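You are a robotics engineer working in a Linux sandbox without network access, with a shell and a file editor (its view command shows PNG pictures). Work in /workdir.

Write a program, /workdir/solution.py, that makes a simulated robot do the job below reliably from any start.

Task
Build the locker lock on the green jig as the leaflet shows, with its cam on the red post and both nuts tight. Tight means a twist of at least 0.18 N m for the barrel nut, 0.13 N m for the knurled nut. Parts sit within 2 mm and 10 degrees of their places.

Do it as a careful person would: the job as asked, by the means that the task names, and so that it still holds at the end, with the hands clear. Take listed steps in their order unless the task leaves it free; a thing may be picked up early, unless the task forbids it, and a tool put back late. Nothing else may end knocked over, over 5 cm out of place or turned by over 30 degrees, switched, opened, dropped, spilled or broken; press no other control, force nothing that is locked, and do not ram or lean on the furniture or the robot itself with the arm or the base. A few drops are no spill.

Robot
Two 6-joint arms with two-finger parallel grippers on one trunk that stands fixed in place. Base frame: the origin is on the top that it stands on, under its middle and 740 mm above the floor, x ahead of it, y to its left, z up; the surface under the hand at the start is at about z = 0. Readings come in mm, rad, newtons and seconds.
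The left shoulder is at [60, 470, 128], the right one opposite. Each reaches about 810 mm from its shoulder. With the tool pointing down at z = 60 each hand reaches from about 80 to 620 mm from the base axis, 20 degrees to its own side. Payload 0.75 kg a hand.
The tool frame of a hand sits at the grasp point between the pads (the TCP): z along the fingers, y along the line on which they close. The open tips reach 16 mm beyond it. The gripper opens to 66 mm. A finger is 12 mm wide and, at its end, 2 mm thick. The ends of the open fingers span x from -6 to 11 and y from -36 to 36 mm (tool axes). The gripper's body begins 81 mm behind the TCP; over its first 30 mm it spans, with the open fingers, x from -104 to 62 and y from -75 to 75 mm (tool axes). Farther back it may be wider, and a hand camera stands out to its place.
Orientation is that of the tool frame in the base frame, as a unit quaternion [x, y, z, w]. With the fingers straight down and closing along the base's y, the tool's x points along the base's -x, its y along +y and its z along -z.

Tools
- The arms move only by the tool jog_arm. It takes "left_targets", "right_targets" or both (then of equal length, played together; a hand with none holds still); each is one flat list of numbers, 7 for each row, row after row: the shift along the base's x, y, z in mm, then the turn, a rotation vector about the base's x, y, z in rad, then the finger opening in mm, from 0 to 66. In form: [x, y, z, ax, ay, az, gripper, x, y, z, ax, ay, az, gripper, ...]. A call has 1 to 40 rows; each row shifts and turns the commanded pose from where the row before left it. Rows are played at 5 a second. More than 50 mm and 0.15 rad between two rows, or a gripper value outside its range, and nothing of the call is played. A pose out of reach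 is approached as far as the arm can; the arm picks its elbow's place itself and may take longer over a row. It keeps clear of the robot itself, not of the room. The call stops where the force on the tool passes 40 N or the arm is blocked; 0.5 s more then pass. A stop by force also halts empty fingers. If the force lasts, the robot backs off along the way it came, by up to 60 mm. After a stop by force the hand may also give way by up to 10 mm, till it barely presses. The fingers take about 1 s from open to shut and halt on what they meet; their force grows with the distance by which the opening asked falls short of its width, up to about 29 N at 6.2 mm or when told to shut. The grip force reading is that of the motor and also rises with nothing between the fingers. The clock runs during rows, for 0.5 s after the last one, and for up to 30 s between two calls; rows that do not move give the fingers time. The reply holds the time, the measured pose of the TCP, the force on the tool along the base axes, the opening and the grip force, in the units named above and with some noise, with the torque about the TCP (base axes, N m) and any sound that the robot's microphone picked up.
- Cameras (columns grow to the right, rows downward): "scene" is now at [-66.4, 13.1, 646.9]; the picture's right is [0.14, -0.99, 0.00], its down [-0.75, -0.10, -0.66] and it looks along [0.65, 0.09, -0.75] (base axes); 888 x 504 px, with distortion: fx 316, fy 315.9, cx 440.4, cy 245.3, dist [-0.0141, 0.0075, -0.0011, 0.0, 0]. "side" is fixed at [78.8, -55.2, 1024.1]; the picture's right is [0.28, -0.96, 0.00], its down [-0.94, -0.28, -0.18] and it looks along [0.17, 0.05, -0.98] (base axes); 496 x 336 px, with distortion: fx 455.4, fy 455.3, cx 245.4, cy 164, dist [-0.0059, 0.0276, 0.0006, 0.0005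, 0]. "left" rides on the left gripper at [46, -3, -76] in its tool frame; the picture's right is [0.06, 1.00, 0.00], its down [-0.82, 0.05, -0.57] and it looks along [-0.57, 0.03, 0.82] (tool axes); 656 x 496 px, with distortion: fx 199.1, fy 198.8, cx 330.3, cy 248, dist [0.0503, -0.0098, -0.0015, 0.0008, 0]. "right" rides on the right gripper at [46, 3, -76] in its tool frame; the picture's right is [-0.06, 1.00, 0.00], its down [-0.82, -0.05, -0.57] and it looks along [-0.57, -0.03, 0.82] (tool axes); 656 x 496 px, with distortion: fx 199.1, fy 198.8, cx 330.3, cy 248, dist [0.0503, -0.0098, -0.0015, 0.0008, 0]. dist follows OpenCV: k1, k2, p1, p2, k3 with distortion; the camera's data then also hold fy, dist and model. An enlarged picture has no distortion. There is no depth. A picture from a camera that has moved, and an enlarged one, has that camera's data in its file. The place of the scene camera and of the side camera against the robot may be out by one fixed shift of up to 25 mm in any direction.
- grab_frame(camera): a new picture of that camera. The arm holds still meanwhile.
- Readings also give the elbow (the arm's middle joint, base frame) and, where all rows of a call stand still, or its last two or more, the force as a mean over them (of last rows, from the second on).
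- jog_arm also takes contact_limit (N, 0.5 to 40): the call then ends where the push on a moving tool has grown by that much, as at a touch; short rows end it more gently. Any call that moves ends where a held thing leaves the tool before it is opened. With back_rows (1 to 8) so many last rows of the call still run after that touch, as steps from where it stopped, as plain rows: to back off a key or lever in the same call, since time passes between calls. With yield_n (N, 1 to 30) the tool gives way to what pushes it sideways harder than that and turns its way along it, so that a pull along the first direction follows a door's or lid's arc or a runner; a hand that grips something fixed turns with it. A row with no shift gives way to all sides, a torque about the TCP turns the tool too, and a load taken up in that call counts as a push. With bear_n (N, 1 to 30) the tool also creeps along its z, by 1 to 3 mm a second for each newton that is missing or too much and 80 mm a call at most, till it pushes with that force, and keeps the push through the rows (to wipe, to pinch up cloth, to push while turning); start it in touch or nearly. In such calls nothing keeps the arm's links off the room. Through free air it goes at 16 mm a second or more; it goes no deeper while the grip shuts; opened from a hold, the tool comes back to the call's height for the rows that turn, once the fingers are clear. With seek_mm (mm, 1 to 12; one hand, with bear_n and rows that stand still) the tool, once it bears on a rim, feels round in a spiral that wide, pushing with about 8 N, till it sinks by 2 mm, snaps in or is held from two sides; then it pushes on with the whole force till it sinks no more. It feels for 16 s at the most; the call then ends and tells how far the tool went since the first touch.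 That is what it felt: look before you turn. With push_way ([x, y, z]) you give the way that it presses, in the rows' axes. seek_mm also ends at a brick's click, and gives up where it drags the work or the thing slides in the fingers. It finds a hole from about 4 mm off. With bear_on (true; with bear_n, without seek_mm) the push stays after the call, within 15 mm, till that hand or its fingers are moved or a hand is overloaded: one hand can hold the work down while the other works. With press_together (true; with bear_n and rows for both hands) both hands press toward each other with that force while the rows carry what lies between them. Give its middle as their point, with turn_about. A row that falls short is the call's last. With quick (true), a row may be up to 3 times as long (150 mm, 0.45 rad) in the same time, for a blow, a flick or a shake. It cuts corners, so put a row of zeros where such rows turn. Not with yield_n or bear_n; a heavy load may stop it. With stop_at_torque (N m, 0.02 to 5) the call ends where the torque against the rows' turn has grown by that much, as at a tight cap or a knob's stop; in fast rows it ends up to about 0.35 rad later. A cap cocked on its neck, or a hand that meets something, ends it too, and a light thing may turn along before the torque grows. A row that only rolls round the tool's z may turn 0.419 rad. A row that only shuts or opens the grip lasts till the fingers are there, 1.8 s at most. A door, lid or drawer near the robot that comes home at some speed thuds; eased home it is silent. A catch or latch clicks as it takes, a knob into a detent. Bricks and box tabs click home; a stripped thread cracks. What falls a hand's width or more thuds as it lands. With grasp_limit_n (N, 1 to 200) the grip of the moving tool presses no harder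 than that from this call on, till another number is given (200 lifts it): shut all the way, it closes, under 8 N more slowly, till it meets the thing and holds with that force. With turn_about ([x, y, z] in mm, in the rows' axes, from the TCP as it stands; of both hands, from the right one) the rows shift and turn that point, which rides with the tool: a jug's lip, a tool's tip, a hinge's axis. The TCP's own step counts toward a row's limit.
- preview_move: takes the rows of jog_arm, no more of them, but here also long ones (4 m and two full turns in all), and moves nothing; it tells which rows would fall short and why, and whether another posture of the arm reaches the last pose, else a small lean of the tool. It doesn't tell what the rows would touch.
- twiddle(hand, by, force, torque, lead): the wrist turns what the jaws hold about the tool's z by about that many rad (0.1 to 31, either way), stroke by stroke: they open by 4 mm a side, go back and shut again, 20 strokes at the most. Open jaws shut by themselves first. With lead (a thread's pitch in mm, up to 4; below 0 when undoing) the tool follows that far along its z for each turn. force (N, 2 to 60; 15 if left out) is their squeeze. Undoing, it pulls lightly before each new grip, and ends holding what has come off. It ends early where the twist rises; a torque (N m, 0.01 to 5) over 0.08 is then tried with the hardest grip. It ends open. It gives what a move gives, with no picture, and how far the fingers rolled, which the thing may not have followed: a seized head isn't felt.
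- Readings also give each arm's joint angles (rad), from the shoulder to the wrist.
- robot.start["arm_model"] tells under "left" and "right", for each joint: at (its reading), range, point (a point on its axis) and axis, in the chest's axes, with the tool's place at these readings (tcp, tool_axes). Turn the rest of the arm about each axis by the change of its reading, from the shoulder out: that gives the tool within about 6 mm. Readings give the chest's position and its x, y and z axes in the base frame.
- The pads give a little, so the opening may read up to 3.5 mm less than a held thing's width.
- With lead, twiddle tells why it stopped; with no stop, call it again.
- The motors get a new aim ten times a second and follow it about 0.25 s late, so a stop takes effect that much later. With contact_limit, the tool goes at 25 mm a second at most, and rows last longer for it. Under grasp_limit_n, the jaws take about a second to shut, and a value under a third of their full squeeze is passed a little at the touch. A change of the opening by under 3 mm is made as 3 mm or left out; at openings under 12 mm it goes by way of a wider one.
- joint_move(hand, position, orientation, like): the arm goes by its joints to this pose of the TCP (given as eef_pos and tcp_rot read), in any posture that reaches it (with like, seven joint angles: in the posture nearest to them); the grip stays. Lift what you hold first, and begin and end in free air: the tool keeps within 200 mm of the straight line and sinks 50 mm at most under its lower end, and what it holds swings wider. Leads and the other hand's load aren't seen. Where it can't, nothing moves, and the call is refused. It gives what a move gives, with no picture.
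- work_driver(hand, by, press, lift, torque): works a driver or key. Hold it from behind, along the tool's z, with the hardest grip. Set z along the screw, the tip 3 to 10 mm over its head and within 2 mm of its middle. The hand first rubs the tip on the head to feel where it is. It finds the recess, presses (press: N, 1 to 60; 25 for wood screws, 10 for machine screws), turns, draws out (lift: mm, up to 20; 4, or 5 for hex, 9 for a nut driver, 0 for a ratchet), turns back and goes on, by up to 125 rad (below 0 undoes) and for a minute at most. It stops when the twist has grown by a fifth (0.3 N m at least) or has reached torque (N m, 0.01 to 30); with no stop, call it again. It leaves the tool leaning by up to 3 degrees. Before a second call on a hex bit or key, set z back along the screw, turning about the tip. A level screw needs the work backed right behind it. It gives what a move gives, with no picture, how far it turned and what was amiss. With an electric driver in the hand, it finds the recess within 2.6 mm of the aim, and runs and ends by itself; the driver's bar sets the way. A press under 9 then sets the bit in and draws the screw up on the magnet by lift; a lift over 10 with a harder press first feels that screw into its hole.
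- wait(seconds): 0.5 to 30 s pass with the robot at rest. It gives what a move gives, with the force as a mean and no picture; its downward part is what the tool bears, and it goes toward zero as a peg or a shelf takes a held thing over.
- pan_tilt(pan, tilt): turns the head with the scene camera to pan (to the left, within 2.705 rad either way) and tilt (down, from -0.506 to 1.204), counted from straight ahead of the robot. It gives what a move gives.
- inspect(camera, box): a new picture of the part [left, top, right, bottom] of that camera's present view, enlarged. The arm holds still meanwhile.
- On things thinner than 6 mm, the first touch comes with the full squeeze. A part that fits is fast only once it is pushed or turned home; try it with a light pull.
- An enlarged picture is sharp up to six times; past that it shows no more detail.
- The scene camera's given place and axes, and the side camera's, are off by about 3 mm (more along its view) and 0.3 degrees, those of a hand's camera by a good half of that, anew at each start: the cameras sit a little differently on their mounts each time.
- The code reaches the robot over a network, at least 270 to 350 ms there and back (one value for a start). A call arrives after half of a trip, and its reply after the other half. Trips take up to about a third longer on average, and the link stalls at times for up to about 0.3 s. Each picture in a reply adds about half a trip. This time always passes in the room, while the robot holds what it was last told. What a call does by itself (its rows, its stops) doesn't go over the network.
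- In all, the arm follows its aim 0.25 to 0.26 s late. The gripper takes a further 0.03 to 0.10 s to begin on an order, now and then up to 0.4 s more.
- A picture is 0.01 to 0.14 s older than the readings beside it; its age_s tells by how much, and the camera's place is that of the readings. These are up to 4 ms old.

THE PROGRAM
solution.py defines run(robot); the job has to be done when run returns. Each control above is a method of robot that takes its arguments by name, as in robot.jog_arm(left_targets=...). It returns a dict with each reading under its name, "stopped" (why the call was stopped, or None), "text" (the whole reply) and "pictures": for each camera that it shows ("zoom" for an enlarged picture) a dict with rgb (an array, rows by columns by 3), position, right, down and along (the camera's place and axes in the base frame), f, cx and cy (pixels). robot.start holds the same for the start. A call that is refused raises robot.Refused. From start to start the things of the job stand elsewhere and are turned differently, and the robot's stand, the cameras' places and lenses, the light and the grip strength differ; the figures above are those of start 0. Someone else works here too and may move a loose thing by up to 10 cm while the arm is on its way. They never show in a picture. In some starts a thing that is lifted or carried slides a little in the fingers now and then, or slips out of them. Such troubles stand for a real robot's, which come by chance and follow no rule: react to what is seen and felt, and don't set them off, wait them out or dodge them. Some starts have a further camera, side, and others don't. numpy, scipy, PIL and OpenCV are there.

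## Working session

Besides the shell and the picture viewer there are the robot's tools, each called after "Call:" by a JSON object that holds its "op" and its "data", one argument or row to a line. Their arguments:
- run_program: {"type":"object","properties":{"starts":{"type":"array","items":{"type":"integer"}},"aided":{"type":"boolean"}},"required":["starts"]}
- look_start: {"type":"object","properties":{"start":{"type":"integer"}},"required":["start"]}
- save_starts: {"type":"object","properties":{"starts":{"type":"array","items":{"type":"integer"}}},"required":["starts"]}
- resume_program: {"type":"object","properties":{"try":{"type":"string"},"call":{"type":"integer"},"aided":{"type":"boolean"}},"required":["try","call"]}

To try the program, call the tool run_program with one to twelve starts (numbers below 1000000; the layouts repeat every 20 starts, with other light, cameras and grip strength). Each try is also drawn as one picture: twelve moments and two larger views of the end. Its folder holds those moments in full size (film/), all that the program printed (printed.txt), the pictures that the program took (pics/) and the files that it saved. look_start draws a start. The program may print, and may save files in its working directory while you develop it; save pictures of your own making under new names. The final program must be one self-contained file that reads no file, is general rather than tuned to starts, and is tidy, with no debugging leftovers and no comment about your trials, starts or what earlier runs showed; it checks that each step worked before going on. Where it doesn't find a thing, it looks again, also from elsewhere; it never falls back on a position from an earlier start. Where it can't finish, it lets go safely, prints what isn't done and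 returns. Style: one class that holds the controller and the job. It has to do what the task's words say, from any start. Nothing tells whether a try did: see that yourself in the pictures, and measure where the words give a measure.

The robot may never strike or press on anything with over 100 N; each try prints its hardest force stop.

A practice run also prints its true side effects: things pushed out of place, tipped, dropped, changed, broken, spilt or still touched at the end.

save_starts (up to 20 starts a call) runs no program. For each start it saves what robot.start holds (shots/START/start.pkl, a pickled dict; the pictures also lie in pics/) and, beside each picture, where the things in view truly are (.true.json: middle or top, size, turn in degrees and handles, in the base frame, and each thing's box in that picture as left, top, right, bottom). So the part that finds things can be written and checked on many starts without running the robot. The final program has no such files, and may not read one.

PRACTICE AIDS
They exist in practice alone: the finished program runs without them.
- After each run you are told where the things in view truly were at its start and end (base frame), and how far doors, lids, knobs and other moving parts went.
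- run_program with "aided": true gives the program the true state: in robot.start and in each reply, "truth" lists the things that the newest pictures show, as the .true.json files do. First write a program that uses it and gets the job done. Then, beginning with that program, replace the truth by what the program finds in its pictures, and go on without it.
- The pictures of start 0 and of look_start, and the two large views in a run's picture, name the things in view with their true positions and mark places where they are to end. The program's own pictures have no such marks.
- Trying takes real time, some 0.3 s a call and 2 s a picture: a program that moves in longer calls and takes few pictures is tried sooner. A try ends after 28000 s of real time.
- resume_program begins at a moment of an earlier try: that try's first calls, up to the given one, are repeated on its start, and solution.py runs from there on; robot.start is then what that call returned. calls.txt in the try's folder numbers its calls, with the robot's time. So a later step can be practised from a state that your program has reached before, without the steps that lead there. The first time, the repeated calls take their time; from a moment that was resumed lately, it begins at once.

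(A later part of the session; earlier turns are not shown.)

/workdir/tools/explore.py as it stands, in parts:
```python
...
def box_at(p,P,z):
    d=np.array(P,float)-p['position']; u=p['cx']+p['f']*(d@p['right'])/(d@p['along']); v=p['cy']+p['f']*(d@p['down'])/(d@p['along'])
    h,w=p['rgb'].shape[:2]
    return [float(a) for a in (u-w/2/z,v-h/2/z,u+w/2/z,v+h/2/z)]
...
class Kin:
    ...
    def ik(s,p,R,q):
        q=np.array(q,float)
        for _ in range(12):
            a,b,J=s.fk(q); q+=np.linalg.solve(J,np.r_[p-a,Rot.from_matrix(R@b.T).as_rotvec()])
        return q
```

View /tmp/a.png

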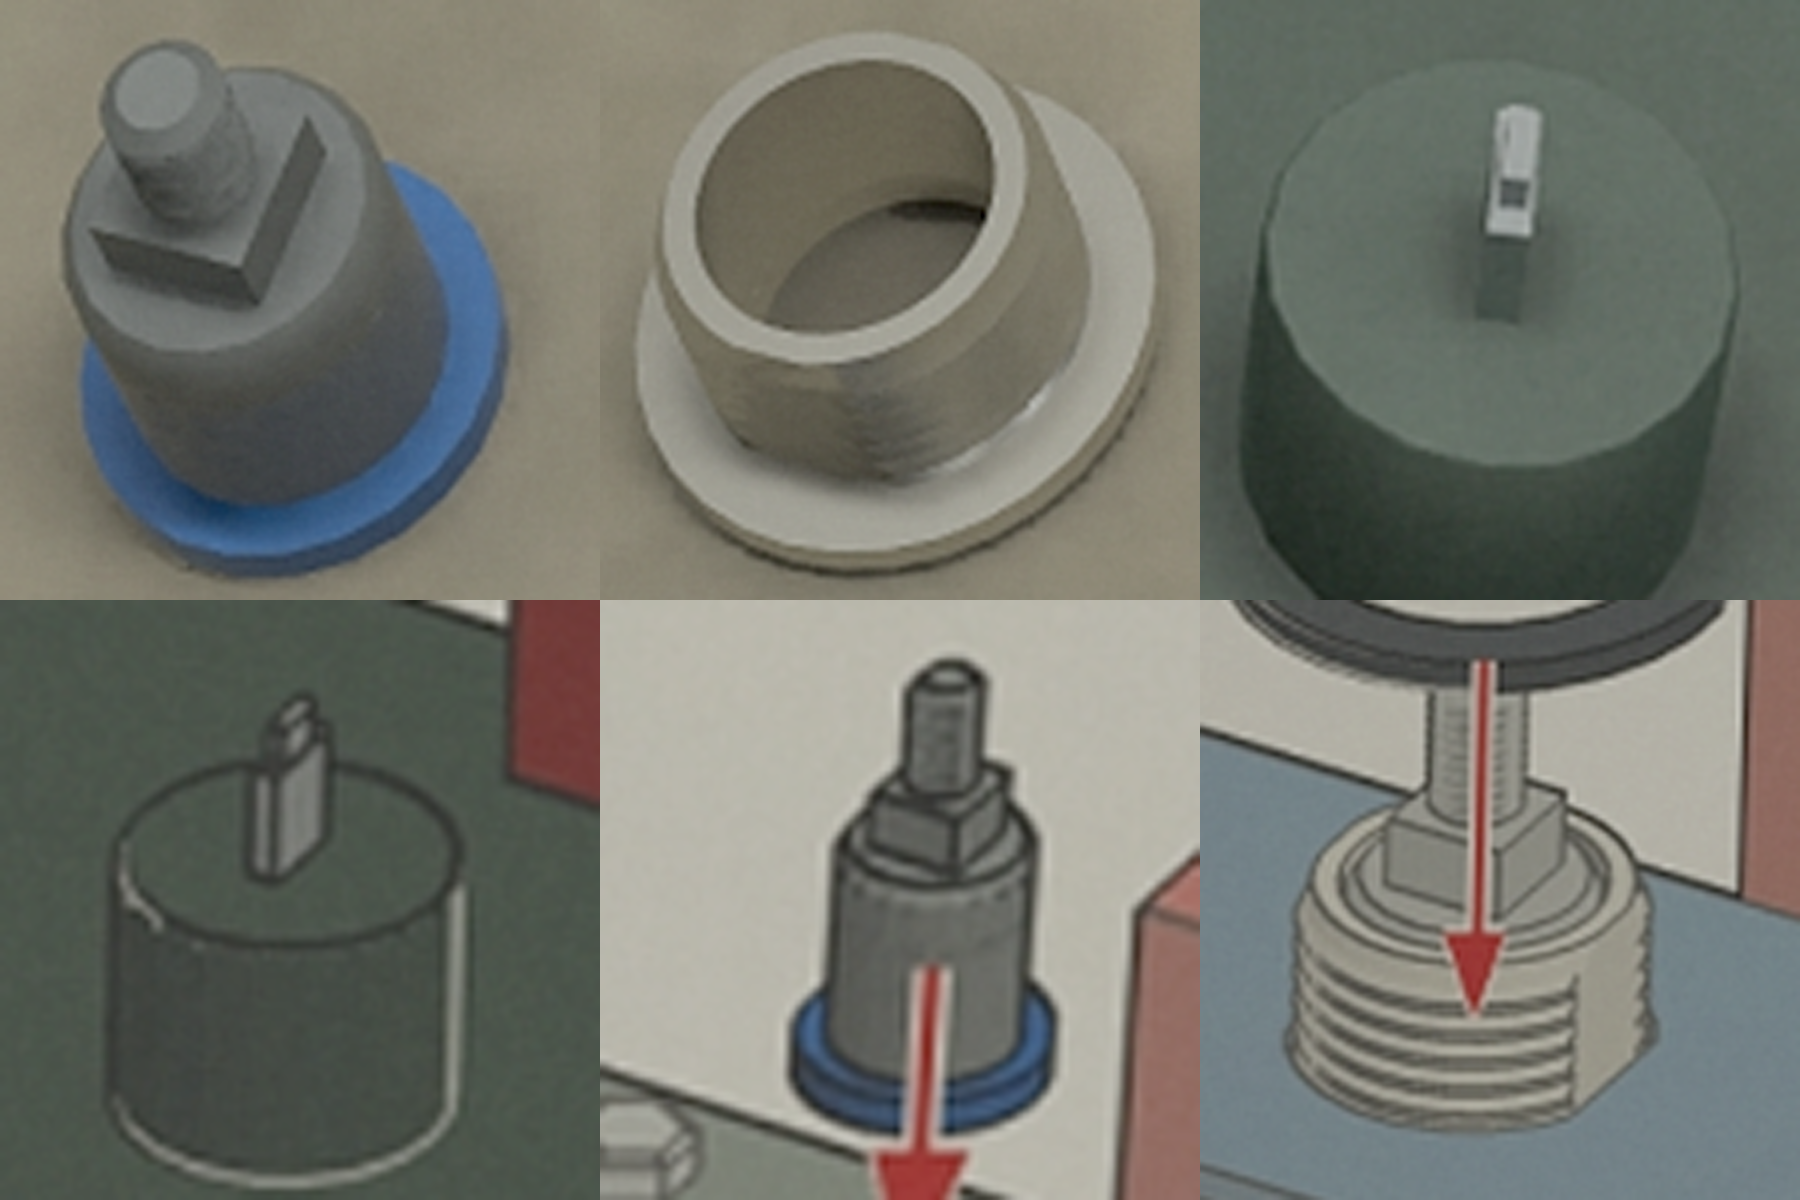

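```bash
cd /workdir; mkdir -p src; cat > src/a_geom.py <<'E'
"""Builds the locker lock on its jig.

Every thing is known by a model of stacked prisms and is located by fitting the model's edges to
enlarged pictures. The scene camera finds the parts; the hand cameras guide picking and fitting.
Lengths are in mm, angles in rad, and a pose is a 4 x 4 matrix.
"""
from types import SimpleNamespace as Record

import cv2
import numpy as np
from scipy.spatial.transform import Rotation

DEG = np.pi / 180
UP = np.array([0.0, 0.0, 1.0])


# ---------------------------------------------------------------- poses

def pose(place=(0, 0, 0), turn=(0, 0, 0)):
    result = np.eye(4)
    result[:3, :3] = cv2.Rodrigues(np.array(turn, float))[0]
    result[:3, 3] = place
    return result


def spin(angle):
    return pose(turn=(0, 0, angle))


def rise(height):
    return pose((0, 0, height))


def inv(frame):
    result = np.eye(4)
    result[:3, :3] = frame[:3, :3].T
    result[:3, 3] = -frame[:3, 3] @ frame[:3, :3]
    return result


def apply(frame, points):
    return np.asarray(points, float) @ frame[:3, :3].T + frame[:3, 3]


def moved(frame, step):
    """The frame shifted by step[:3] and turned about its own origin by step[3:]."""
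    result = pose(frame[:3, 3] + step[:3], step[3:])
    result[:3, :3] = result[:3, :3] @ frame[:3, :3]
    return result


def gap(start, end):
    """The step that moves one frame onto another."""
    turn = Rotation.from_matrix(end[:3, :3] @ start[:3, :3].T).as_rotvec()
    return np.concatenate([end[:3, 3] - start[:3, 3], turn])


def norm(vectors):
    return np.linalg.norm(vectors, axis=-1)


def unit(vectors):
    return vectors / np.maximum(norm(vectors), 1e-9)[..., None]


def wrap(angle, period=2 * np.pi):
    return (angle + period / 2) % period - period / 2


def yaw_of(frame):
    return np.arctan2(frame[1, 0] - frame[0, 1], frame[0, 0] + frame[1, 1])


def tilt_of(frame):
    return np.arccos(np.clip(frame[2, 2], -1, 1))


def heading(angle):
    return np.stack([np.cos(angle), np.sin(angle), 0 * np.asarray(angle)], -1)


# ---------------------------------------------------------------- shapes

def outline(radius=np.inf, flats=(), at=(0, 0), corner=0.0):
    """A convex outline: a disc cut by flats (direction, distance), with corners rounded so much."""
    flats = np.array(flats, float).reshape(-1, 2)
    at = np.array([*at, 0.0])
    normals = heading(flats[:, 0])
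    return Record(radius=radius, at=at, corner=corner, normals=normals, limits=flats[:, 1] + normals @ at)


def oblong(length, width, at=(0, 0), corner=0.0):
    return outline(flats=[(k * np.pi / 2, (width if k % 2 else length) / 2) for k in range(4)], at=at, corner=corner)


def hexagon(across, at=(0, 0), turn=0.0):
    return outline(flats=[(turn + k * np.pi / 3, across / 2) for k in range(6)], at=at)


def double_d(radius, across):
    return outline(radius, [(np.pi / 2, across / 2), (-np.pi / 2, across / 2)])


def prism(low, high, shape, holes=(), chamfer=0.0, bevel=0.0, trust=1.0):
    """An upright solid. A chamfer cuts its top edge, a bevel rounds all; trust weighs its edges."""
    return Record(low=low, high=high, shape=shape, holes=holes, chamfer=chamfer, bevel=bevel, trust=trust,
                  normals=np.vstack([shape.normals, UP, -UP]), limits=np.r_[shape.limits, high - chamfer, -low])


def beyond(shape, points):
    """How far the points lie outside an outline, seen from above."""
    result = norm((points - shape.at)[..., :2]) - shape.radius
    if len(shape.limits):
        result = np.maximum(result, (points @ shape.normals.T - shape.limits).max(-1))
    return result


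def trace(shape, step):
    """Points along an outline with their outward normals, and its sharp corners."""
    points, normals, corners = [], [], []
    if np.isfinite(shape.radius):
        count = max(16, 4 * int(np.pi * shape.radius / step / 2))
        out = heading((np.arange(count) + 0.5) * 2 * np.pi / count)
        out = out[beyond(shape, shape.at + shape.radius * out) < 1e-6]
        points.append(shape.at + shape.radius * out)
        normals.append(out)
    distances = shape.limits - shape.normals @ shape.at
    for out, distance in zip(shape.normals, distances):
        along = np.cross(UP, out)
        ahead = shape.normals @ along > 1e-6
        ends = (distances - distance * shape.normals @ out)[ahead] / (shape.normals @ along)[ahead]
        half = min([np.sqrt(shape.radius ** 2 - distance ** 2), *ends])
        count = max(2, int(2 * (half - shape.corner) / step + 0.37))
        places = ((np.arange(count) + 0.5) / count * 2 - 1) * (half - shape.corner)
        points.append(shape.at + distance * out + places[:, None] * along)
        normals.append(np.tile(out, (count, 1)))
        if not shape.corner and not np.isfinite(shape.radius):
            corners.append(shape.at + distance * out + half * along)
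    return np.vstack(points), np.vstack(normals), corners


def body(step, *prisms):
    """A model: its prisms, and points along their level edges with the normals of both faces."""
    rows = []

    def ring(points, height, walls, face, solid, rounded=False):
        same = np.ones((len(points), 1))
        centres = points + height * UP - solid.bevel * (walls + face * UP)
        rows.append(np.hstack([centres, walls, same * [face, solid.bevel, rounded or solid.bevel > 0, solid.trust]]))

    for solid in prisms:
        points, walls, solid.corners = trace(solid.shape, step)
        ring(points, solid.low, walls, -1, solid)
        ring(points - solid.chamfer * walls, solid.high, walls, 1, solid)
        if solid.chamfer:
            ring(points, solid.high - solid.chamfer, walls, 1, solid, rounded=True)
        for hole in solid.holes:
            points, walls, _ = trace(hole, step)
            ring(points, solid.low, -walls, -1, solid)
            ring(points, solid.high, -walls, 1, solid)
    rows = np.vstack(rows)
    keep = rows[:, 9] > 0
    for solid in prisms:
        flush = np.where(rows[:, 6] > 0, solid.high, solid.low) == rows[:, 2]
        inside = beyond(solid.shape, rows[:, :3] + 0.05 * rows[:, 3:6]) < 0
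        for hole in solid.holes:
            inside &= beyond(hole, rows[:, :3] + 0.05 * rows[:, 3:6]) > 0
            keep &= ~((np.where(rows[:, 6] > 0, solid.low, solid.high) == rows[:, 2])
                      & (np.abs(beyond(hole, rows[:, :3])) < 0.01))
        keep &= ~(flush & inside)
    rows = rows[keep]
    return Record(prisms=prisms, step=step, points=rows[:, :3], walls=rows[:, 3:6], faces=rows[:, 6],
                  bevels=rows[:, 7], rounded=rows[:, 8] > 0, trust=rows[:, 9],
                  height=max(solid.high for solid in prisms))


def crossing(shape, normals, limits, points, rays, grow):
    """Where the rays enter and leave a convex solid, as shares of their lengths."""
    enter, leave = np.zeros(len(points)), np.ones(len(points))
    if len(limits):
        speed = rays @ normals.T + 1e-12
        at = (limits + grow - points @ normals.T) / speed
        enter = np.maximum(enter, np.where(speed < 0, at, 0).max(1))
        leave = np.minimum(leave, np.where(speed > 0, at, 1).min(1))
    if np.isfinite(shape.radius):
        start, flat = (points - shape.at)[:, :2], rays[:, :2]
        square = (flat ** 2).sum(1) + 1e-12
        middle = -(start * flat).sum(1) / square
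        half = np.sqrt(np.maximum(middle ** 2 - ((start ** 2).sum(1) - (shape.radius + grow) ** 2) / square, 0))
        enter, leave = np.maximum(enter, middle - half), np.minimum(leave, middle + half)
    return enter, leave


def hidden(model, points, eye, grow):
    """Which points the model, grown by so much, hides from the eye."""
    result = np.zeros(len(points), bool)
    rays = eye - points
    for solid in model.prisms:
        enter, leave = crossing(solid.shape, solid.normals, solid.limits, points, rays, grow - 0.5 * solid.bevel)
        hit = leave > enter
        for hole in solid.holes:
            first, last = crossing(hole, hole.normals, hole.limits, points, rays, -grow)
            hit &= (enter < first) | (leave > last)
        result |= hit
    return result


def edges(model, eye):
    """The model's edges that the eye sees: points, directions and weights."""
    sight = unit(eye - model.points)
    along = np.cross(UP, model.walls)
    faces = model.faces[:, None] * UP
    wall_seen, face_seen = (sight * model.walls).sum(1), (sight * faces).sum(1)
    out = unit(np.cross(along, sight))
    out *= np.sign((out * (model.walls + faces)).sum(1))[:, None]
    keep = np.where(model.rounded, wall_seen * face_seen < 0, (wall_seen > 0) | (face_seen > 0))
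    points, directions = [(model.points + model.bevels[:, None] * out)[keep]], [along[keep]]
    weights = [model.trust[keep]]
    for solid in model.prisms:
        shape, feet = solid.shape, np.reshape(solid.corners, (-1, 3))
        count = int((solid.high - solid.chamfer - solid.low) / model.step / 2 + 0.37)
        if not solid.trust or not count:
            continue
        to_eye = (eye - shape.at)[:2]
        if norm(to_eye) > shape.radius:
            sides = np.arctan2(to_eye[1], to_eye[0]) + np.array([-1, 1]) * np.arccos(shape.radius / norm(to_eye))
            feet = shape.at + shape.radius * heading(sides)
            feet = feet[beyond(shape, feet) < 1e-6]
        elif solid.bevel and len(feet):
            signs = np.sign(feet - shape.at)
            facing = (eye - feet) * signs
            out = unit(np.cross(UP, eye - feet))
            out *= np.sign((out * signs).sum(1))[:, None]
            feet = (feet + solid.bevel * (out - signs))[facing[:, 0] * facing[:, 1] < 0]
        heights = solid.low + (np.arange(count) + 0.5) / count * (solid.high - solid.chamfer - solid.low)
        points.append((feet[:, None] + heights[:, None] * UP).reshape(-1, 3))
        directions.append(np.tile(UP, (len(points[-1]), 1)))
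        weights.append(np.full(len(points[-1]), solid.trust))
    points, directions, weights = np.vstack(points), np.vstack(directions), np.concatenate(weights)
    seen = ~hidden(model, points, eye, -0.03)
    return points[seen], directions[seen], weights[seen]


E
cat > src/c_vision.py <<'E'
# ---------------------------------------------------------------- pictures

def make_view(picture):
    """An enlarged picture with its camera, smoothed a little, and the grain of its gradients."""
    frame = np.eye(4)
    axes = np.array([picture["right"], picture["down"], picture["along"]]).T
    frame[:3, :3] = Rotation.from_matrix(axes).as_matrix()
    frame[:3, 3] = picture["position"]
    image = cv2.GaussianBlur(np.asarray(picture["rgb"], np.float32), (0, 0), 0.7)
    grain = float(np.quantile(norm(image[::3, 2::3] - image[::3, :-2:3]), 0.4))
    return Record(image=image, frame=frame, f=picture["f"], centre=np.array([picture["cx"], picture["cy"]]),
                  size=np.array(image.shape[1::-1]), grain=max(grain, 0.8), maps={})


def project(view, points):
    local = apply(inv(view.frame), points)
    return view.centre + view.f * local[..., :2] / np.maximum(local[..., 2:], 1.0)


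def ray(view, pixels):
    flat = (np.asarray(pixels, float) - view.centre) / view.f
    return np.concatenate([flat, np.ones_like(flat[..., :1])], -1) @ view.frame[:3, :3].T


def on_level(view, pixels, height):
    """Where the pixels' rays meet a level plane."""
    rays, eye = ray(view, pixels), view.frame[:3, 3]
    return eye + rays * (height - eye[2]) / rays[..., 2:]


def colours(view, pixels):
    grid = np.asarray(pixels, np.float32)
    flat = cv2.remap(view.image, grid.reshape(len(grid), -1, 2), None, cv2.INTER_LINEAR,
                     borderMode=cv2.BORDER_REPLICATE)
    return flat.reshape(*grid.shape[:-1], 3)


def sketch(view, model, frame, screens=(), margin=3):
    """The model's edges as the view shows them. Screens are (model, pose) that may stand in front."""
    eye = view.frame[:3, 3]
    local, directions, weights = edges(model, apply(inv(frame), eye))
    points = apply(frame, local)
    pixels = project(view, points)
    keep = ((pixels > margin) & (pixels < view.size - 1 - margin)).all(1)
    for screen, place in screens:
        back = inv(place)
        keep &= ~hidden(screen, apply(back, points), apply(back, eye), getattr(screen, "halo", -0.3))
    along = project(view, points + 0.01 * directions @ frame[:3, :3].T) - pixels
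    across = unit(along)[:, ::-1] * [1, -1]
    return Record(local=local[keep], points=points[keep], pixels=pixels[keep], across=across[keep],
                  weights=weights[keep], share=weights[keep].sum() / max(weights.sum(), 1e-9))


def edge_candidates(view, drawn, reach, most=4):
    """Offsets and strengths (0 to 1) of the sharp picture edges that run beside each drawn point."""
    offsets = np.arange(-reach - 5, reach + 6)
    along = drawn.across[:, ::-1] * [1, -1]
    grid = (drawn.pixels[:, None, None] + offsets[:, None, None] * drawn.across[:, None, None]
            + np.array([-2.4, -1.2, 0, 1.2, 2.4])[:, None] * along[:, None, None])
    patch = colours(view, grid)
    profile = patch.mean(2)
    slope = norm(profile[:, 2:] - profile[:, :-2])
    askew = norm(patch[:, 5:-5, 4] - patch[:, 5:-5, 0]) / 2.4
    middle, before, after = slope[:, 4:-4], slope[:, 3:-5], slope[:, 5:-3]
    sharp = np.maximum(middle - np.maximum(np.minimum(slope[:, :-8], slope[:, 8:]), 1.5 * askew), 0)
    sharp = np.where((middle > before) & (middle >= after), sharp, 0) / view.grain
    places = offsets[5:-5] + 0.5 * (after - before) / np.maximum(2 * middle - before - after, 1e-6)
    best = np.argsort(-sharp, axis=1)[:, :most]
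    sharp = np.take_along_axis(sharp, best, 1)
    places = np.clip(np.take_along_axis(places, best, 1), -reach - 1, reach + 1)
    return places, 0.7 * sharp ** 2 / (sharp ** 2 + 2.0) + 0.3 * sharp / (sharp + 8.0)


def pixel_rates(view, drawn, origin):
    """How fast each drawn point crosses its edge as the model moves and turns about the origin."""
    local = apply(inv(view.frame), drawn.points)
    depth = local[:, 2:]
    inward = -(drawn.across * local[:, :2]).sum(1, keepdims=True) / depth
    shift = (view.f / depth * np.hstack([drawn.across, inward])) @ view.frame[:3, :3].T
    return np.hstack([shift, np.cross(drawn.points - origin, shift)])


def fit(view, model, frame, spread, screens=(), reaches=(8, 3, 2), anchor=None):
    """Moves the model onto the picture's edges.

    spread tells how far the pose is thought to lie from the anchor, along and about each axis.
    The result holds the pose, the share of the edges that were found (score) and the pose's doubt.
    """
    anchor = frame if anchor is None else anchor
    prior = np.diag(1 / np.square(spread))
    result = Record(pose=frame, score=0.0, share=0.0, doubt=np.array(spread, float))
    for reach in reaches:
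        drawn = sketch(view, model, frame, screens)
        if len(drawn.points) < 12:
            return Record(pose=frame, score=0.0, share=0.0, doubt=np.array(spread, float))
        places, strengths = edge_candidates(view, drawn, reach)
        rates = pixel_rates(view, drawn, frame[:3, 3])
        pull, step = prior @ gap(frame, anchor), np.zeros(6)
        for width in np.geomspace(0.5 * reach, max(0.6, 0.12 * reach), 8):
            likely = strengths * np.exp(-0.5 * ((places - (rates @ step)[:, None]) / width) ** 2)
            shares = likely / (0.15 + likely.sum(1, keepdims=True)) * strengths * drawn.weights[:, None]
            shares /= (1.0 + width) ** 2
            firmness = rates.T * shares.sum(1) @ rates + prior
            step = np.linalg.solve(firmness, rates.T @ (shares * places).sum(1) + pull)
        frame = moved(frame, step)
        found = (strengths * np.exp(-0.5 * (places - (rates @ step)[:, None]) ** 2)).max(1)
        result = Record(pose=frame, score=float(np.average(found, weights=drawn.weights)), share=drawn.share,
                        doubt=np.sqrt(np.diag(np.linalg.inv(firmness))))
    return result


def edge_maps(view, shrink):
    """For eight directions, how near a sharp edge is to each pixel of the shrunken picture."""
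    if shrink not in view.maps:
        small = cv2.resize(view.image, None, fx=1 / shrink, fy=1 / shrink, interpolation=cv2.INTER_AREA)
        small = small - cv2.GaussianBlur(small, (0, 0), 2.0) * 0.8
        dx, dy = cv2.Sobel(small, -1, 1, 0, scale=0.25), cv2.Sobel(small, -1, 0, 1, scale=0.25)
        xx, yy, xy = (dx * dx).sum(2), (dy * dy).sum(2), (dx * dy).sum(2)
        power, angle = np.hypot(xx - yy, 2 * xy), 0.5 * np.arctan2(2 * xy, xx - yy)
        columns, rows = np.meshgrid(*(np.arange(n, dtype=np.float32) for n in power.shape[::-1]))
        crest = np.ones(power.shape, bool)
        for side in (-1.2, 1.2):
            beside = cv2.remap(power, columns + side * np.cos(angle), rows + side * np.sin(angle), cv2.INTER_LINEAR)
            crest &= power >= beside
        sharp = np.sqrt(power) / view.grain
        strength = crest * (0.7 * sharp ** 2 / (sharp ** 2 + 6.0) + 0.3 * sharp / (sharp + 12.0))
        maps = [strength * np.maximum(np.cos(2 * (angle - k * np.pi / 8)), 0) ** 2 for k in range(8)]
        view.maps[shrink] = [cv2.GaussianBlur(cv2.dilate(m, np.ones((3, 3))), (0, 0), 0.8) for m in maps]
    return view.maps[shrink]


def slide(view, model, frame, radius, screens=(), shrink=2, most=2):
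    """The best (score, pose) that come of sliding the model across the view by up to radius mm."""
    drawn = sketch(view, model, frame, screens, margin=-40)
    if len(drawn.points) < 12:
        return []
    maps = edge_maps(view, shrink)
    middle = drawn.points.mean(0)
    depth = apply(inv(view.frame), middle)[2]
    span = int(radius * view.f / depth / shrink) + 1
    every = max(1, len(drawn.points) // 110)
    cells = np.round((drawn.pixels[::every] + 0.5) / shrink - 0.5).astype(int) - span
    kinds = np.round(np.arctan2(drawn.across[::every, 1], drawn.across[::every, 0]) * 8 / np.pi).astype(int) % 8
    weights = (drawn.weights[::every] / drawn.weights[::every].sum()).tolist()
    side = 2 * span + 1
    total = np.zeros((side, side), np.float32)
    for (left, top), kind, weight in zip(cells.tolist(), kinds, weights):
        piece = maps[kind][max(top, 0):max(top + side, 0), max(left, 0):max(left + side, 0)]
        row, column = max(-top, 0), max(-left, 0)
        if piece.size:
            total[row:row + piece.shape[0], column:column + piece.shape[1]] += weight * piece
    results = []
    for _ in range(most):
        _, score, _, cell = cv2.minMaxLoc(total)
        cv2.circle(total, cell, 4, 0, -1)
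        shift = view.frame[:3, :2] @ (np.array(cell) - span) * shrink * depth / view.f
        results.append((score, pose(shift) @ frame))
    return results


def search(view, model, guesses, radius, spread, screens=(), shrink=2, tries=4):
    """The best fit that starts from any of the guessed poses, each slid by up to radius mm."""
    starts = [start for guess in guesses for start in slide(view, model, guess, radius, screens, shrink)]
    starts.sort(key=lambda start: -start[0])
    fits = [fit(view, model, frame, spread, screens, (4 * shrink, 4, 2)) for _, frame in starts[:tries]]
    return max(fits, key=lambda found: found.score, default=Record(pose=guesses[0], score=0.0, share=0.0))


E
cat > tools/dev.py <<'E'
import sys,json,pickle,time,glob,os
import numpy as np,cv2
np.set_printoptions(suppress=True,linewidth=220,precision=2)
for _f in sorted(glob.glob('/workdir/src/[a-d]*.py')): exec(compile(open(_f).read(),_f,'exec'),globals())
def load(path):
    path=path.replace('.png','').replace('.json','')
    c=json.load(open(path+'.json')); c['rgb']=cv2.imread(path+'.png')[:,:,::-1]; return make_view(c)
def draw(view,items,screens=(),crop=None,size=None,gamma=.7,text=''):
    im=(255*(np.clip(view.image,0,255)[:,:,::-1]/255)**gamma).astype(np.uint8).copy()
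    D=[sketch(view,m,T,screens) for m,T in items]
    o=np.zeros(2)
    if crop is not None and len(D[0].pixels):
        px=D[0].pixels; c=(px.min(0)+px.max(0))/2; r=int((px.max(0)-px.min(0)).max()/2+crop); o=np.round(c-r)
        im=cv2.warpAffine(im,np.array([[1,0,-o[0]],[0,1,-o[1]]]),(2*r,2*r))
    s=1 if size is None else size/im.shape[1]
    im=cv2.resize(im,None,fx=s,fy=s,interpolation=cv2.INTER_CUBIC if s>1 else cv2.INTER_AREA)
    for d,col in zip(D,[(0,255,0),(255,0,255),(0,255,255),(255,255,0),(0,0,255)]*5):
        for p in ((d.pixels-o+.5)*s-.5): cv2.circle(im,tuple(int(a) for a in np.round(p*16)),12,col,-1,cv2.LINE_AA,4)
    cv2.putText(im,text,(3,12),0,.45,(0,255,255),1)
    return im
def mont(ims,cols,out='/tmp/a.png'):
    h=max(i.shape[0] for i in ims);w=max(i.shape[1] for i in ims); rows=(len(ims)+cols-1)//cols
    M=np.zeros((rows*h,cols*w,3),np.uint8)
    for k,i in enumerate(ims): M[k//cols*h:k//cols*h+i.shape[0],k%cols*w:k%cols*w+i.shape[1]]=i
    cv2.imwrite(out,M)
def show(T): 
    return f"{T[:3,3].round(2)} yaw {yaw_of(T)/DEG:.1f} lean {(T[:2,2]/DEG).round(1)}"
def d6(g): return np.r_[g[:3],g[3:]/DEG].round(2)
def calibrate(build,par,views,poses,fixed=(),rounds=4,sig=1.0,screens=None,spread=(5,5,5,.05,.05,.05),verbose=True):
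    """fit model dimensions over many views"""
    names=[k for k in par if k not in fixed]; p0=dict(par)
    for it in range(rounds):
        M=build(**par); Ms=[build(**{**par,k:par[k]+1e-5}) for k in names]
        H=np.eye(len(names))/sig**2; b=np.array([(p0[k]-par[k])/sig**2 for k in names]); sc=[]
        for i,v in enumerate(views):
            S=screens[i] if screens else ()
            r=fit(v,M,poses[i],spread,S,(4,2)); poses[i]=r.pose; sc.append(r.score)
            d=sketch(v,M,r.pose,S); pl,st=edge_candidates(v,d,4); wd=max(.8,2.0-.4*it)
            L=st*np.exp(-.5*(pl/wd)**2); sh=L/(.15+L.sum(1,keepdims=True))*st; w=sh.sum(1); y=(sh*pl).sum(1)
            J=pixel_rates(v,d,r.pose[:3,3]); K=[]
            for m in Ms:
                e=sketch(v,m,r.pose,S)
                K.append(((e.pixels-d.pixels)*d.across).sum(1)/1e-5 if len(e.pixels)==len(d.pixels) else 0*w)
            K=np.array(K).T; A=np.linalg.inv(J.T*w@J+np.diag(1/np.square(spread))); C=K.T*w@J
            H+=K.T*w@K-C@A@C.T; b+=K.T@y-C@A@(J.T@y)
        dx=np.linalg.solve(H,b)
        for k,x in zip(names,dx): par[k]+=x*1.3
    sd=np.sqrt(np.diag(np.linalg.inv(H)))
    if verbose: print('scores',np.array(sc)); print(', '.join(f'{k}={par[k]:.2f}({s:.2f})' for k,s in zip(names,sd)))
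    return par
E
cat > tools/cal_jig.py <<'E'
from dev import *
def jig(x0=-42.,x1=63.,w=138.,bx0=-31.5,bx1=52.5,by=57.5,bh=11.,ba=9.,px=52.,pl=10.,pw=14.,ph=51.,ky=47.2,kl=28.,kw=14.,kh=33.5,pr=2.8,pinh=43.,pc=.8,cr=13.5,ch=28.,bev=1.,pb=.5,bl=7.,bw=2.5,blh=38.,top=8.,bc=.6):
    return body(2.0,prism(0,top,oblong(x1-x0,w,((x0+x1)/2,0)),bevel=bev),
      *[prism(top,bh,hexagon(ba,(x,y),np.pi/2),chamfer=bc) for x in(bx0,bx1) for y in (-by,by)],
      prism(top,ph,oblong(pl,pw,(px,0)),bevel=pb),
      *[prism(top,kh,oblong(kl,kw,(0,y)),bevel=pb) for y in(-ky,ky)],
      *[prism(kh,pinh,outline(pr,at=(0,y)),chamfer=pc) for y in(-ky,ky)],
      prism(top,ch,outline(cr)),prism(ch,blh,oblong(bl,bw)))
import inspect
par={k:v.default for k,v in inspect.signature(jig).parameters.items()}
M=jig()
V=[load('/workdir/runs/002_start0/pics/010_zoom')]+[load(f'/workdir/runs/003_start0/pics/{n:03d}_zoom') for n in (4,8,11,15,18,22)]
P=[]
for v in V:
    t=time.time(); r=search(v,M,[pose((318,-11,0))@spin(a*DEG) for a in (-5,0,5)],20,(9,9,9,.1,.1,.1),shrink=4); P.append(r.pose); print(show(r.pose),r.score,time.time()-t)
par=calibrate(jig,par,V,P,fixed=('top','ky'),rounds=10)
M=jig(**par)
for T in P: print(show(T))
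mont([draw(v,[(M,T)],crop=10,size=800) for v,T in zip(V[:3]+V[5:6],P[:3]+P[5:6])],2)
E
cd tools; python3 cal_jig.py
```

```text
[316.69 -10.33   1.91] yaw 0.2 lean [-0.7 -0.6] 0.6258101750352211 0.11998867988586426
[307.67  -3.22   0.69] yaw -1.8 lean [ 2.4 -2.6] 0.5618256138303698 0.10830068588256836
[307.15  -4.54   1.44] yaw -1.8 lean [ 3.2 -2.4] 0.58475352639446 0.10113000869750977
[307.69  -5.4    1.19] yaw -1.8 lean [ 2.8 -2.2] 0.6253059194222391 0.10105085372924805
[308.7   -6.11   1.06] yaw -1.7 lean [ 2.7 -2.4] 0.5835218652304496 0.09594082832336426
[309.76  -5.92   0.9 ] yaw -1.7 lean [ 2.9 -2.6] 0.5618407393390062 0.09814333915710449
[310.07  -5.08   0.5 ] yaw -1.8 lean [ 2.7 -2.8] 0.6083630909074731 0.09166955947875977
scores [0.76 0.71 0.68 0.73 0.73 0.67 0.74]
x0=-43.02(0.05), x1=63.57(0.05), w=139.44(0.09), bx0=-31.79(0.04), bx1=52.35(0.05), by=57.47(0.04), bh=11.94(0.09), ba=7.79(0.05), px=51.21(0.05), pl=10.00(0.08), pw=14.03(0.07), ph=51.60(0.16), kl=28.38(0.07), kw=14.24(0.05), kh=34.34(0.11), pr=3.03(0.03), pinh=42.77(0.71), pc=1.03(0.71), cr=13.08(0.02), ch=28.42(0.11), bev=1.94(0.12), pb=0.13(0.11), bl=7.92(0.12), bw=2.45(0.08), blh=37.86(0.17), bc=-0.19(0.04)
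[318.14 -10.8   -0.03] yaw 0.1 lean [-0.3 -0.1]
[308.56  -3.16  -0.58] yaw -1.8 lean [ 2.5 -2.7]
[307.85  -4.29  -0.6 ] yaw -1.8 lean [ 2.4 -2.7]
[307.94  -4.92  -0.39] yaw -1.8 lean [ 2.5 -2.7]
[308.49  -5.79  -0.36] yaw -1.7 lean [ 2.5 -2.5]
[309.37  -5.82  -0.38] yaw -1.7 lean [ 2.5 -2.6]
[309.98  -5.3   -0.91] yaw -1.7 lean [ 2.5 -2.6]
```

View /tmp/a.png

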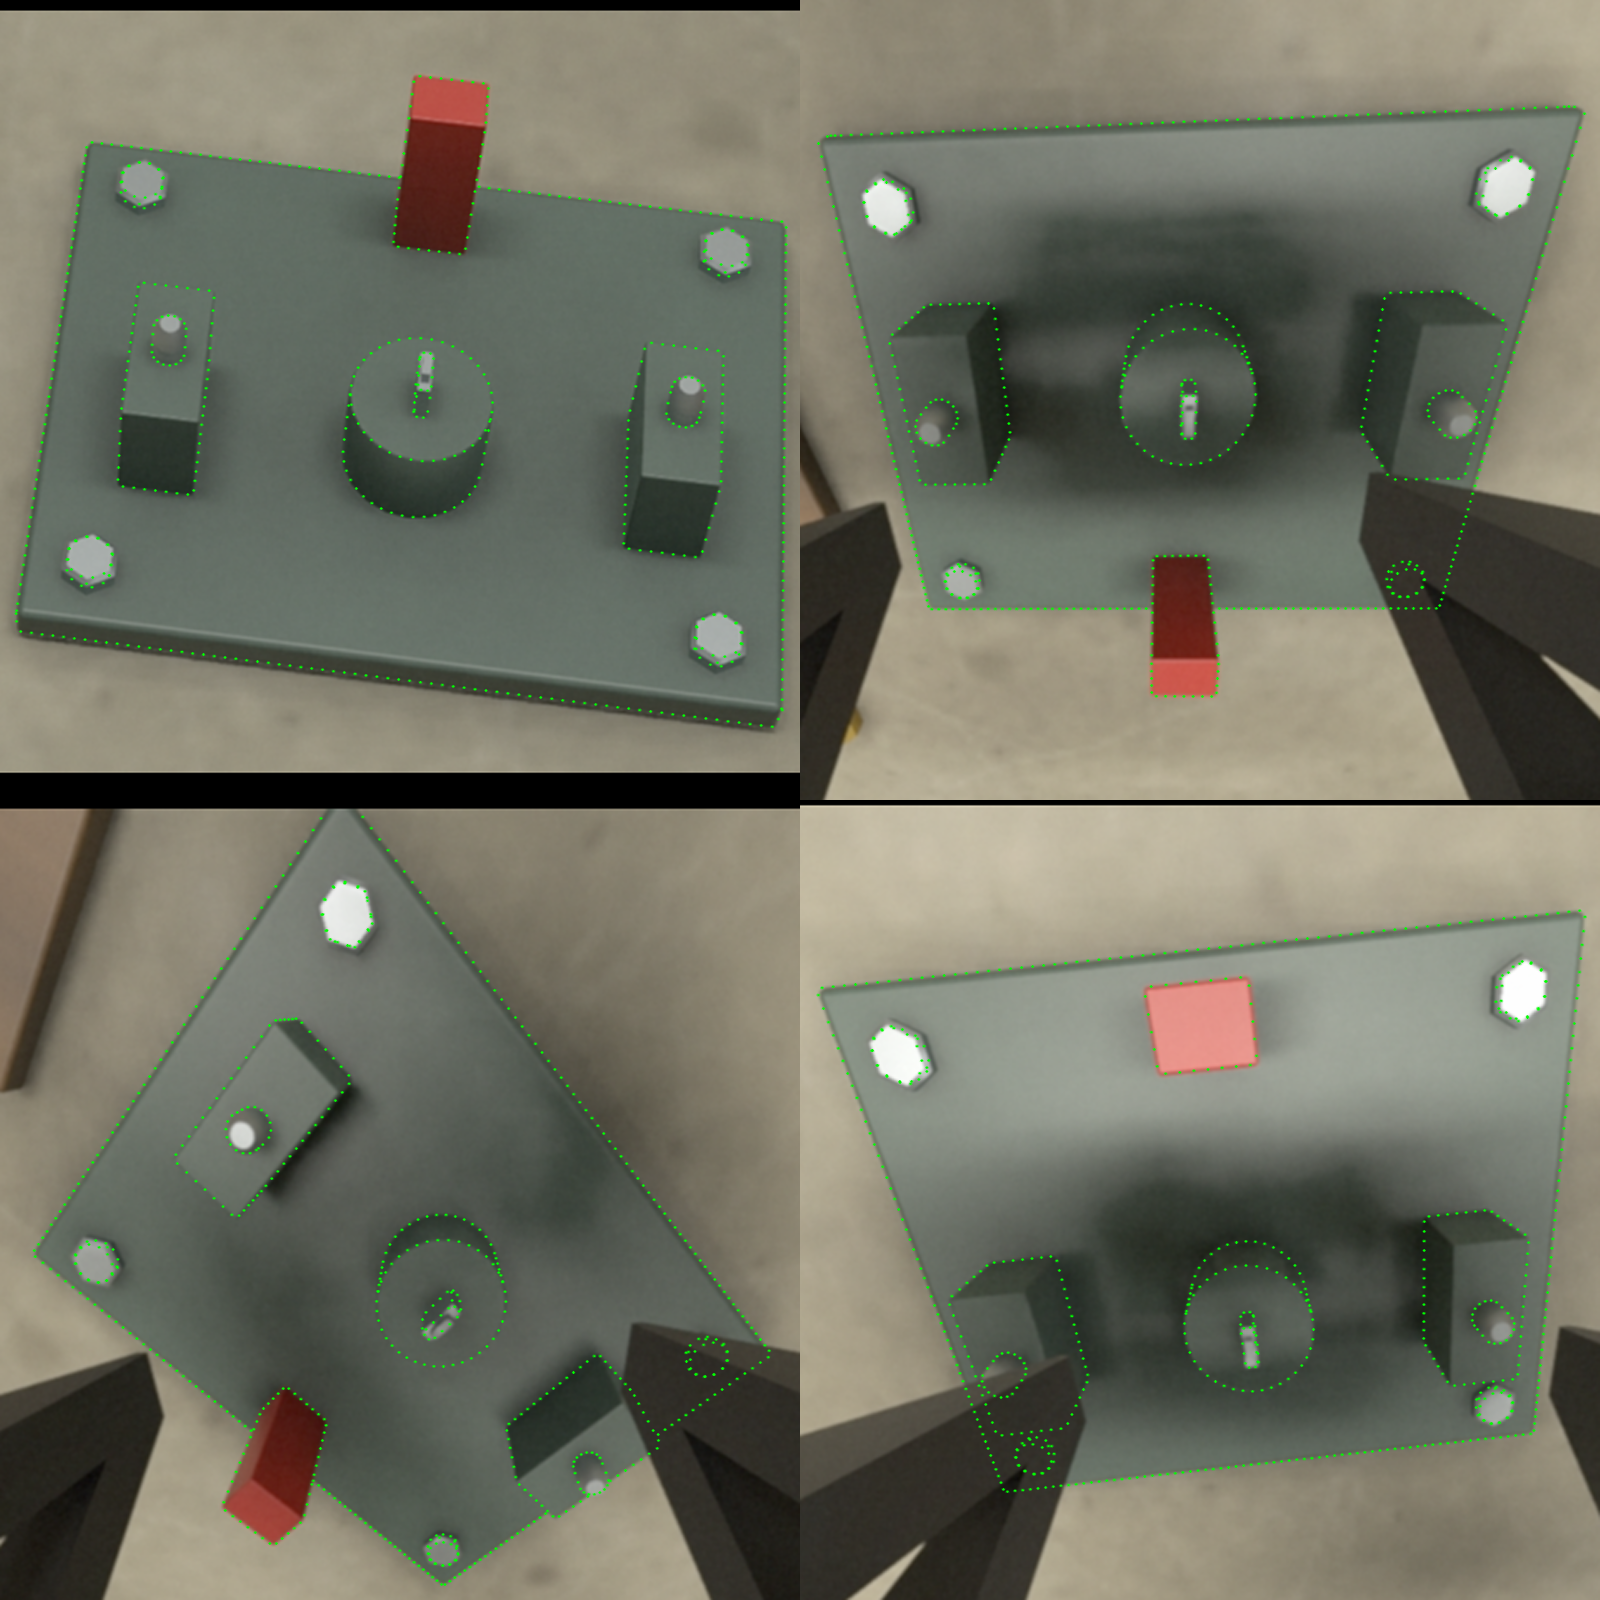

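```bash
cd /workdir/tools; cat > cal_jig.py <<'E'
from dev import *
def jig(x0=-42.7,x1=63.2,w=138.8,bx0=-31.6,bx1=52.1,by=57.2,bh=11.9,ba=7.8,bb=9.4,px=51.,pl=10.,pw=14.,ph=51.4,ky=47.,kl=28.2,kw=14.2,kh=34.2,pr=3.,pinh=43.5,pt=1.9,pinm=41.4,cr=13.,ch=28.2,bev=1.7,bl=7.9,bw=2.45,blh=37.7,top=8.):
    return body(2.0,prism(0,top,oblong(x1-x0,w,((x0+x1)/2,0)),bevel=bev),
      *[prism(top,bh,hexagon(bb,(x,y),np.pi/2),chamfer=(bb-ba)/2) for x in(bx0,bx1) for y in (-by,by)],
      prism(top,ph,oblong(pl,pw,(px,0))),
      *[prism(top,kh,oblong(kl,kw,(0,y))) for y in(-ky,ky)],
      *[prism(kh,pinm,outline(pr,at=(0,y)),bevel=.01) for y in(-ky,ky)],
      *[prism(pinh-.01,pinh,outline(pt,at=(0,y))) for y in(-ky,ky)],
      prism(top,ch,outline(cr)),prism(ch,blh,oblong(bl,bw)))
import inspect
par={k:v.default for k,v in inspect.signature(jig).parameters.items()}
M=jig()
V=[load('/workdir/runs/002_start0/pics/010_zoom')]+[load(f'/workdir/runs/003_start0/pics/{n:03d}_zoom') for n in (4,8,11,15,18,22)]
P=[search(v,M,[pose((318,-11,0))@spin(a*DEG) for a in (-5,0,5)],20,(9,9,9,.1,.1,.1),shrink=4).pose for v in V]
par=calibrate(jig,par,V,P,fixed=('top','ky'),rounds=8)
M=jig(**par)
from explore import Kin
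st=pickle.load(open('../shots/0/start.pkl','rb'))
h='right';k=Kin(st,h)
L=pickle.load(open('../runs/005_start0/log.pkl','rb'))[1:]
T0=np.eye(4);T0[:3,:3]=k.R;T0[:3,3]=k.t; TC=inv(T0)@make_view(st['pictures'][h]).frame
J=pose((318,-11,0)); T=P[1]; out=[]
for l,pc in zip(L[::2],L[1::2]):
    _,h,p,R,r=l; q=np.array(r[h+'_joint angles'])[k.i]; v=make_view(pc[2])
    f=fit(v,M,T,(5,5,5,.05,.05,.05),reaches=(14,5,2)); T=f.pose
    Tm=v.frame@inv(TC); Tt=J@inv(T)@Tm
    out.append((k.ik(p,R,q),k.ik(Tm[:3,3],Tm[:3,:3],q),k.ik(Tt[:3,3],Tt[:3,:3],q),Tm[:3,3],Tt[:3,3],f.score))
QC,Q,QT,PM,PT,S=map(np.array,zip(*out)); pickle.dump((QC,Q,QT,PM,PT),open('/tmp/hyst.pkl','wb'))
print(S.min(),((QT-Q).mean(0)*1000),((QT-Q).std(0)*1000))
D=(QT-Q)-(QT-Q).mean(0)
for j in range(6):
    s=slice(3+16*j,20+16*j); print(j,'  q',((Q[s,j]-QC[s,j][0])*1000).round(1),'\n  true-q',(D[s,j]*1000).round(1))
E=PT-PM; print(E.mean(0),E.std(0)); E-=E.mean(0)
for j in range(3):
    s=slice(99+16*j,116+16*j); print(j,'\n',E[s].round(1).T,'\n',(D[s]*1000).round(1).T)
E
python3 cal_jig.py
```

```text
scores [0.76 0.73 0.7  0.71 0.73 0.66 0.75]
x0=-42.81(0.05), x1=63.30(0.05), w=138.82(0.08), bx0=-31.37(0.05), bx1=51.86(0.06), by=56.69(0.04), bh=12.28(0.46), ba=7.99(0.90), bb=8.97(0.06), px=51.04(0.04), pl=9.95(0.05), pw=13.99(0.05), ph=51.25(0.12), kl=28.13(0.05), kw=14.11(0.03), kh=34.25(0.08), pr=3.02(0.03), pinh=43.69(0.09), pt=1.82(0.02), pinm=41.67(0.16), cr=13.03(0.02), ch=28.39(0.10), bev=1.73(0.11), bl=7.91(0.12), bw=2.44(0.08), blh=37.74(0.17)
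0.6725915851824347 [ 11.7   15.88 -28.61 -63.13  31.01 -11.33] [0.27 0.55 0.97 0.39 0.75 0.32]
0   q [ -1.5   0.9   3.4   7.2   9.2   9.3   9.3   6.9   2.3  -1.1  -3.8  -5.8 -10.4 -10.6 -11.   -5.9  -1.9] 
  true-q [ 0.1  0.2 -0.3  0.  -0.  -0.2 -0.1 -0.3 -0.3 -0.2  0.1 -0.   0.2  0.1  0.8  0.2  0.1]
1   q [-6.2 -6.  -5.6 -4.4  5.2  5.3  5.3  5.4  6.   6.4  5.4  4.4  4.   3.3  3.8  3.5  2.9] 
  true-q [ 0.5  0.7  0.4 -0.1 -0.4  0.7  1.   0.8 -0.  -0.6  0.4  1.2  1.   0.9 -0.2 -0.1  0.3]
2   q [10.8  8.1  8.  18.4 23.3 23.6 18.5 13.4  9.2  8.8 -1.1 -2.2 -8.4 -9.5 -6.9  3.7  9.8] 
  true-q [-1.   0.5  0.5  0.8  0.5  0.4  1.2  0.7  0.6 -0.5  0.6 -0.5 -1.1  0.4  0.5  0.4 -1.4]
3   q [ -0.4   7.1   7.3  14.9  22.   21.4  14.5   6.8   6.7  -0.8  -8.8 -15.7 -22.6 -21.8 -13.4  -7.   -6.9] 
  true-q [ 0.   0.3  0.2  0.5  0.4  0.3 -0.2 -0.4 -0.6 -0.2  0.  -0.2 -0.3 -0.6 -0.6  0.1  0.1]
4   q [  3.8   6.1   6.2  16.6  26.3  26.5  11.8  11.7  10.1   9.1  -8.5  -8.9 -12.6 -15.2 -13.  -12.   -3. ] 
  true-q [-1.2 -0.   0.2 -0.6  0.5  0.2 -0.  -0.   0.1 -0.  -0.1  0.   0.3  0.2 -0.2  0.2  1. ]
5   q [  2.3   2.3   8.5  12.2  17.5  17.7  17.6  14.7   8.   -2.8  -8.4  -8.5 -17.1 -17.2 -10.7  -4.6  -4.6] 
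  true-q [-0.   0.  -0.2  0.6  0.   0.   0.2 -0.6 -0.1  0.2 -0.8 -0.7  0.3  0.3  0.5 -0.3 -0.1]
[ 5.76 -2.88  0.64] [0.12 0.11 0.14]
0 
 [[ 0.1  0.1  0.  -0.1  0.1  0.1  0.1 -0.   0.1 -0.1  0.  -0.1  0.1  0.1  0.1 -0.  -0.1]
 [-0.1 -0.1 -0.   0.2 -0.  -0.1 -0.  -0.1 -0.   0.2 -0.1 -0.1  0.   0.   0.1  0.1 -0.1]
 [ 0.1  0.1 -0.1  0.   0.1  0.1  0.   0.1 -0.1 -0.1 -0.  -0.1  0.   0.1  0.1  0.1  0.1]] 
 [[-0.4 -0.4 -0.1  0.8 -0.  -0.2 -0.1  0.1 -0.2  0.4 -0.   0.  -0.4 -0.4 -0.5  0.2 -0.2]
 [-0.6 -0.3  0.3  0.   0.1  0.1  0.3 -0.4  0.   0.2 -0.5 -0.1  0.8  0.9  1.   0.2 -0.7]
 [ 1.   0.  -0.2 -0.  -0.6 -0.5 -0.8  0.4  0.3 -0.1  1.   0.7 -1.4 -1.7 -2.1 -0.6  0.9]
 [ 0.1  0.2 -0.  -0.9 -0.5 -0.3 -0.5 -0.6  0.  -0.1 -0.1  0.2  0.9  0.7  0.9 -0.1  0.9]
 [-0.8  0.1  0.1 -0.8  0.2  0.2  0.2  0.  -0.6 -0.3 -0.6  0.1  1.9  1.9  2.3  0.9 -0.1]
 [-0.1 -0.3 -0.3  1.   0.  -0.3  0.   0.1 -0.2  0.3  0.  -0.2 -0.   0.1 -0.1  0.4 -0.3]]
1 
 [[-0.1 -0.2 -0.1  0.1 -0.2 -0.2  0.  -0.2 -0.  -0.1 -0.1 -0.   0.1  0.1  0.1  0.2 -0. ]
 [-0.1 -0.   0.1  0.  -0.1 -0.1  0.1  0.1 -0.   0.  -0.1 -0.1 -0.2 -0.2 -0.2 -0.1 -0.2]
 [ 0.1 -0.  -0.2 -0.1 -0.  -0.1  0.  -0.  -0.1  0.2  0.2 -0.1 -0.3 -0.3  0.  -0.2 -0.1]] 
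 [[-0.2  0.3  0.1 -0.3 -0.  -0.   0.   0.2 -0.3 -0.1  0.3  0.2 -0.3 -0.  -0.3 -0.1  0.1]
 [-0.7 -0.1  0.5  0.3 -0.5 -0.7  0.4  0.1  0.2 -0.6 -0.7 -0.7 -0.3 -0.7 -1.  -0.4 -0.6]
 [ 0.9  0.1 -0.2 -0.5  0.8  1.1 -0.9 -0.3 -0.2  0.4  0.7  1.5  1.7  2.5  1.8  1.2  1.4]
 [ 0.9 -0.2  0.4  0.1  0.3  0.3 -0.   0.4  0.8  0.6 -0.2 -0.5 -0.  -0.8 -0.3 -0.6 -0.6]
 [-0.1  0.5  0.1 -0.2 -0.5 -0.8  0.1  0.3  0.4 -0.   0.1 -0.6 -1.  -1.7 -0.8 -1.  -0.8]
 [-0.3  0.4  0.1 -0.8 -0.2 -0.2 -0.   0.1 -0.4 -0.2  0.3 -0.1 -0.2  0.3 -0.  -0.1  0.5]]
2 
 [[-0.  -0.1 -0.1 -0.2 -0.3 -0.  -0.  -0.   0.2  0.2  0.1  0.2 -0.   0.1  0.  -0.2 -0.1]
 [-0.2 -0.2 -0.1  0.1  0.   0.1  0.1 -0.  -0.   0.   0.   0.1  0.   0.1  0.1 -0.1  0.1]
 [-0.1  0.1  0.1  0.   0.1  0.   0.1  0.1 -0.3 -0.3 -0.1  0.  -0.2 -0.1 -0.1 -0.2  0.1]] 
 [[ 0.1  0.1  0.1  0.4  0.5  0.3  0.3  0.1 -0.3 -0.2  0.  -0.1  0.1 -0.2  0.   0.3  0.2]
 [-0.6 -1.  -0.7 -0.4 -0.5  0.3 -0.  -0.5  0.3  0.4  0.7  1.  -0.1  0.5  0.8 -0.4 -0. ]
 [ 1.4  1.4  0.9  0.7  0.7 -0.6 -0.3  0.4  0.3  0.2 -0.8 -2.   0.7 -0.8 -1.2  1.3 -0.5]
 [-0.6  0.   0.  -0.   0.1 -0.3 -0.4 -0.2 -0.3 -0.3 -0.5 -0.3 -0.4  0.2 -0.1 -0.3 -0.3]
 [-0.8 -0.6 -0.3 -0.6 -0.3  0.1 -0.2 -0.2 -1.  -0.9  0.5  1.3 -0.7  0.3  0.7 -0.5  0.5]
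 [ 0.5  0.2  0.2  0.3  0.3 -0.  -0.   0.1 -0.2 -0.   0.4  0.1  0.3 -0.2  0.   0.6  0.5]]
```

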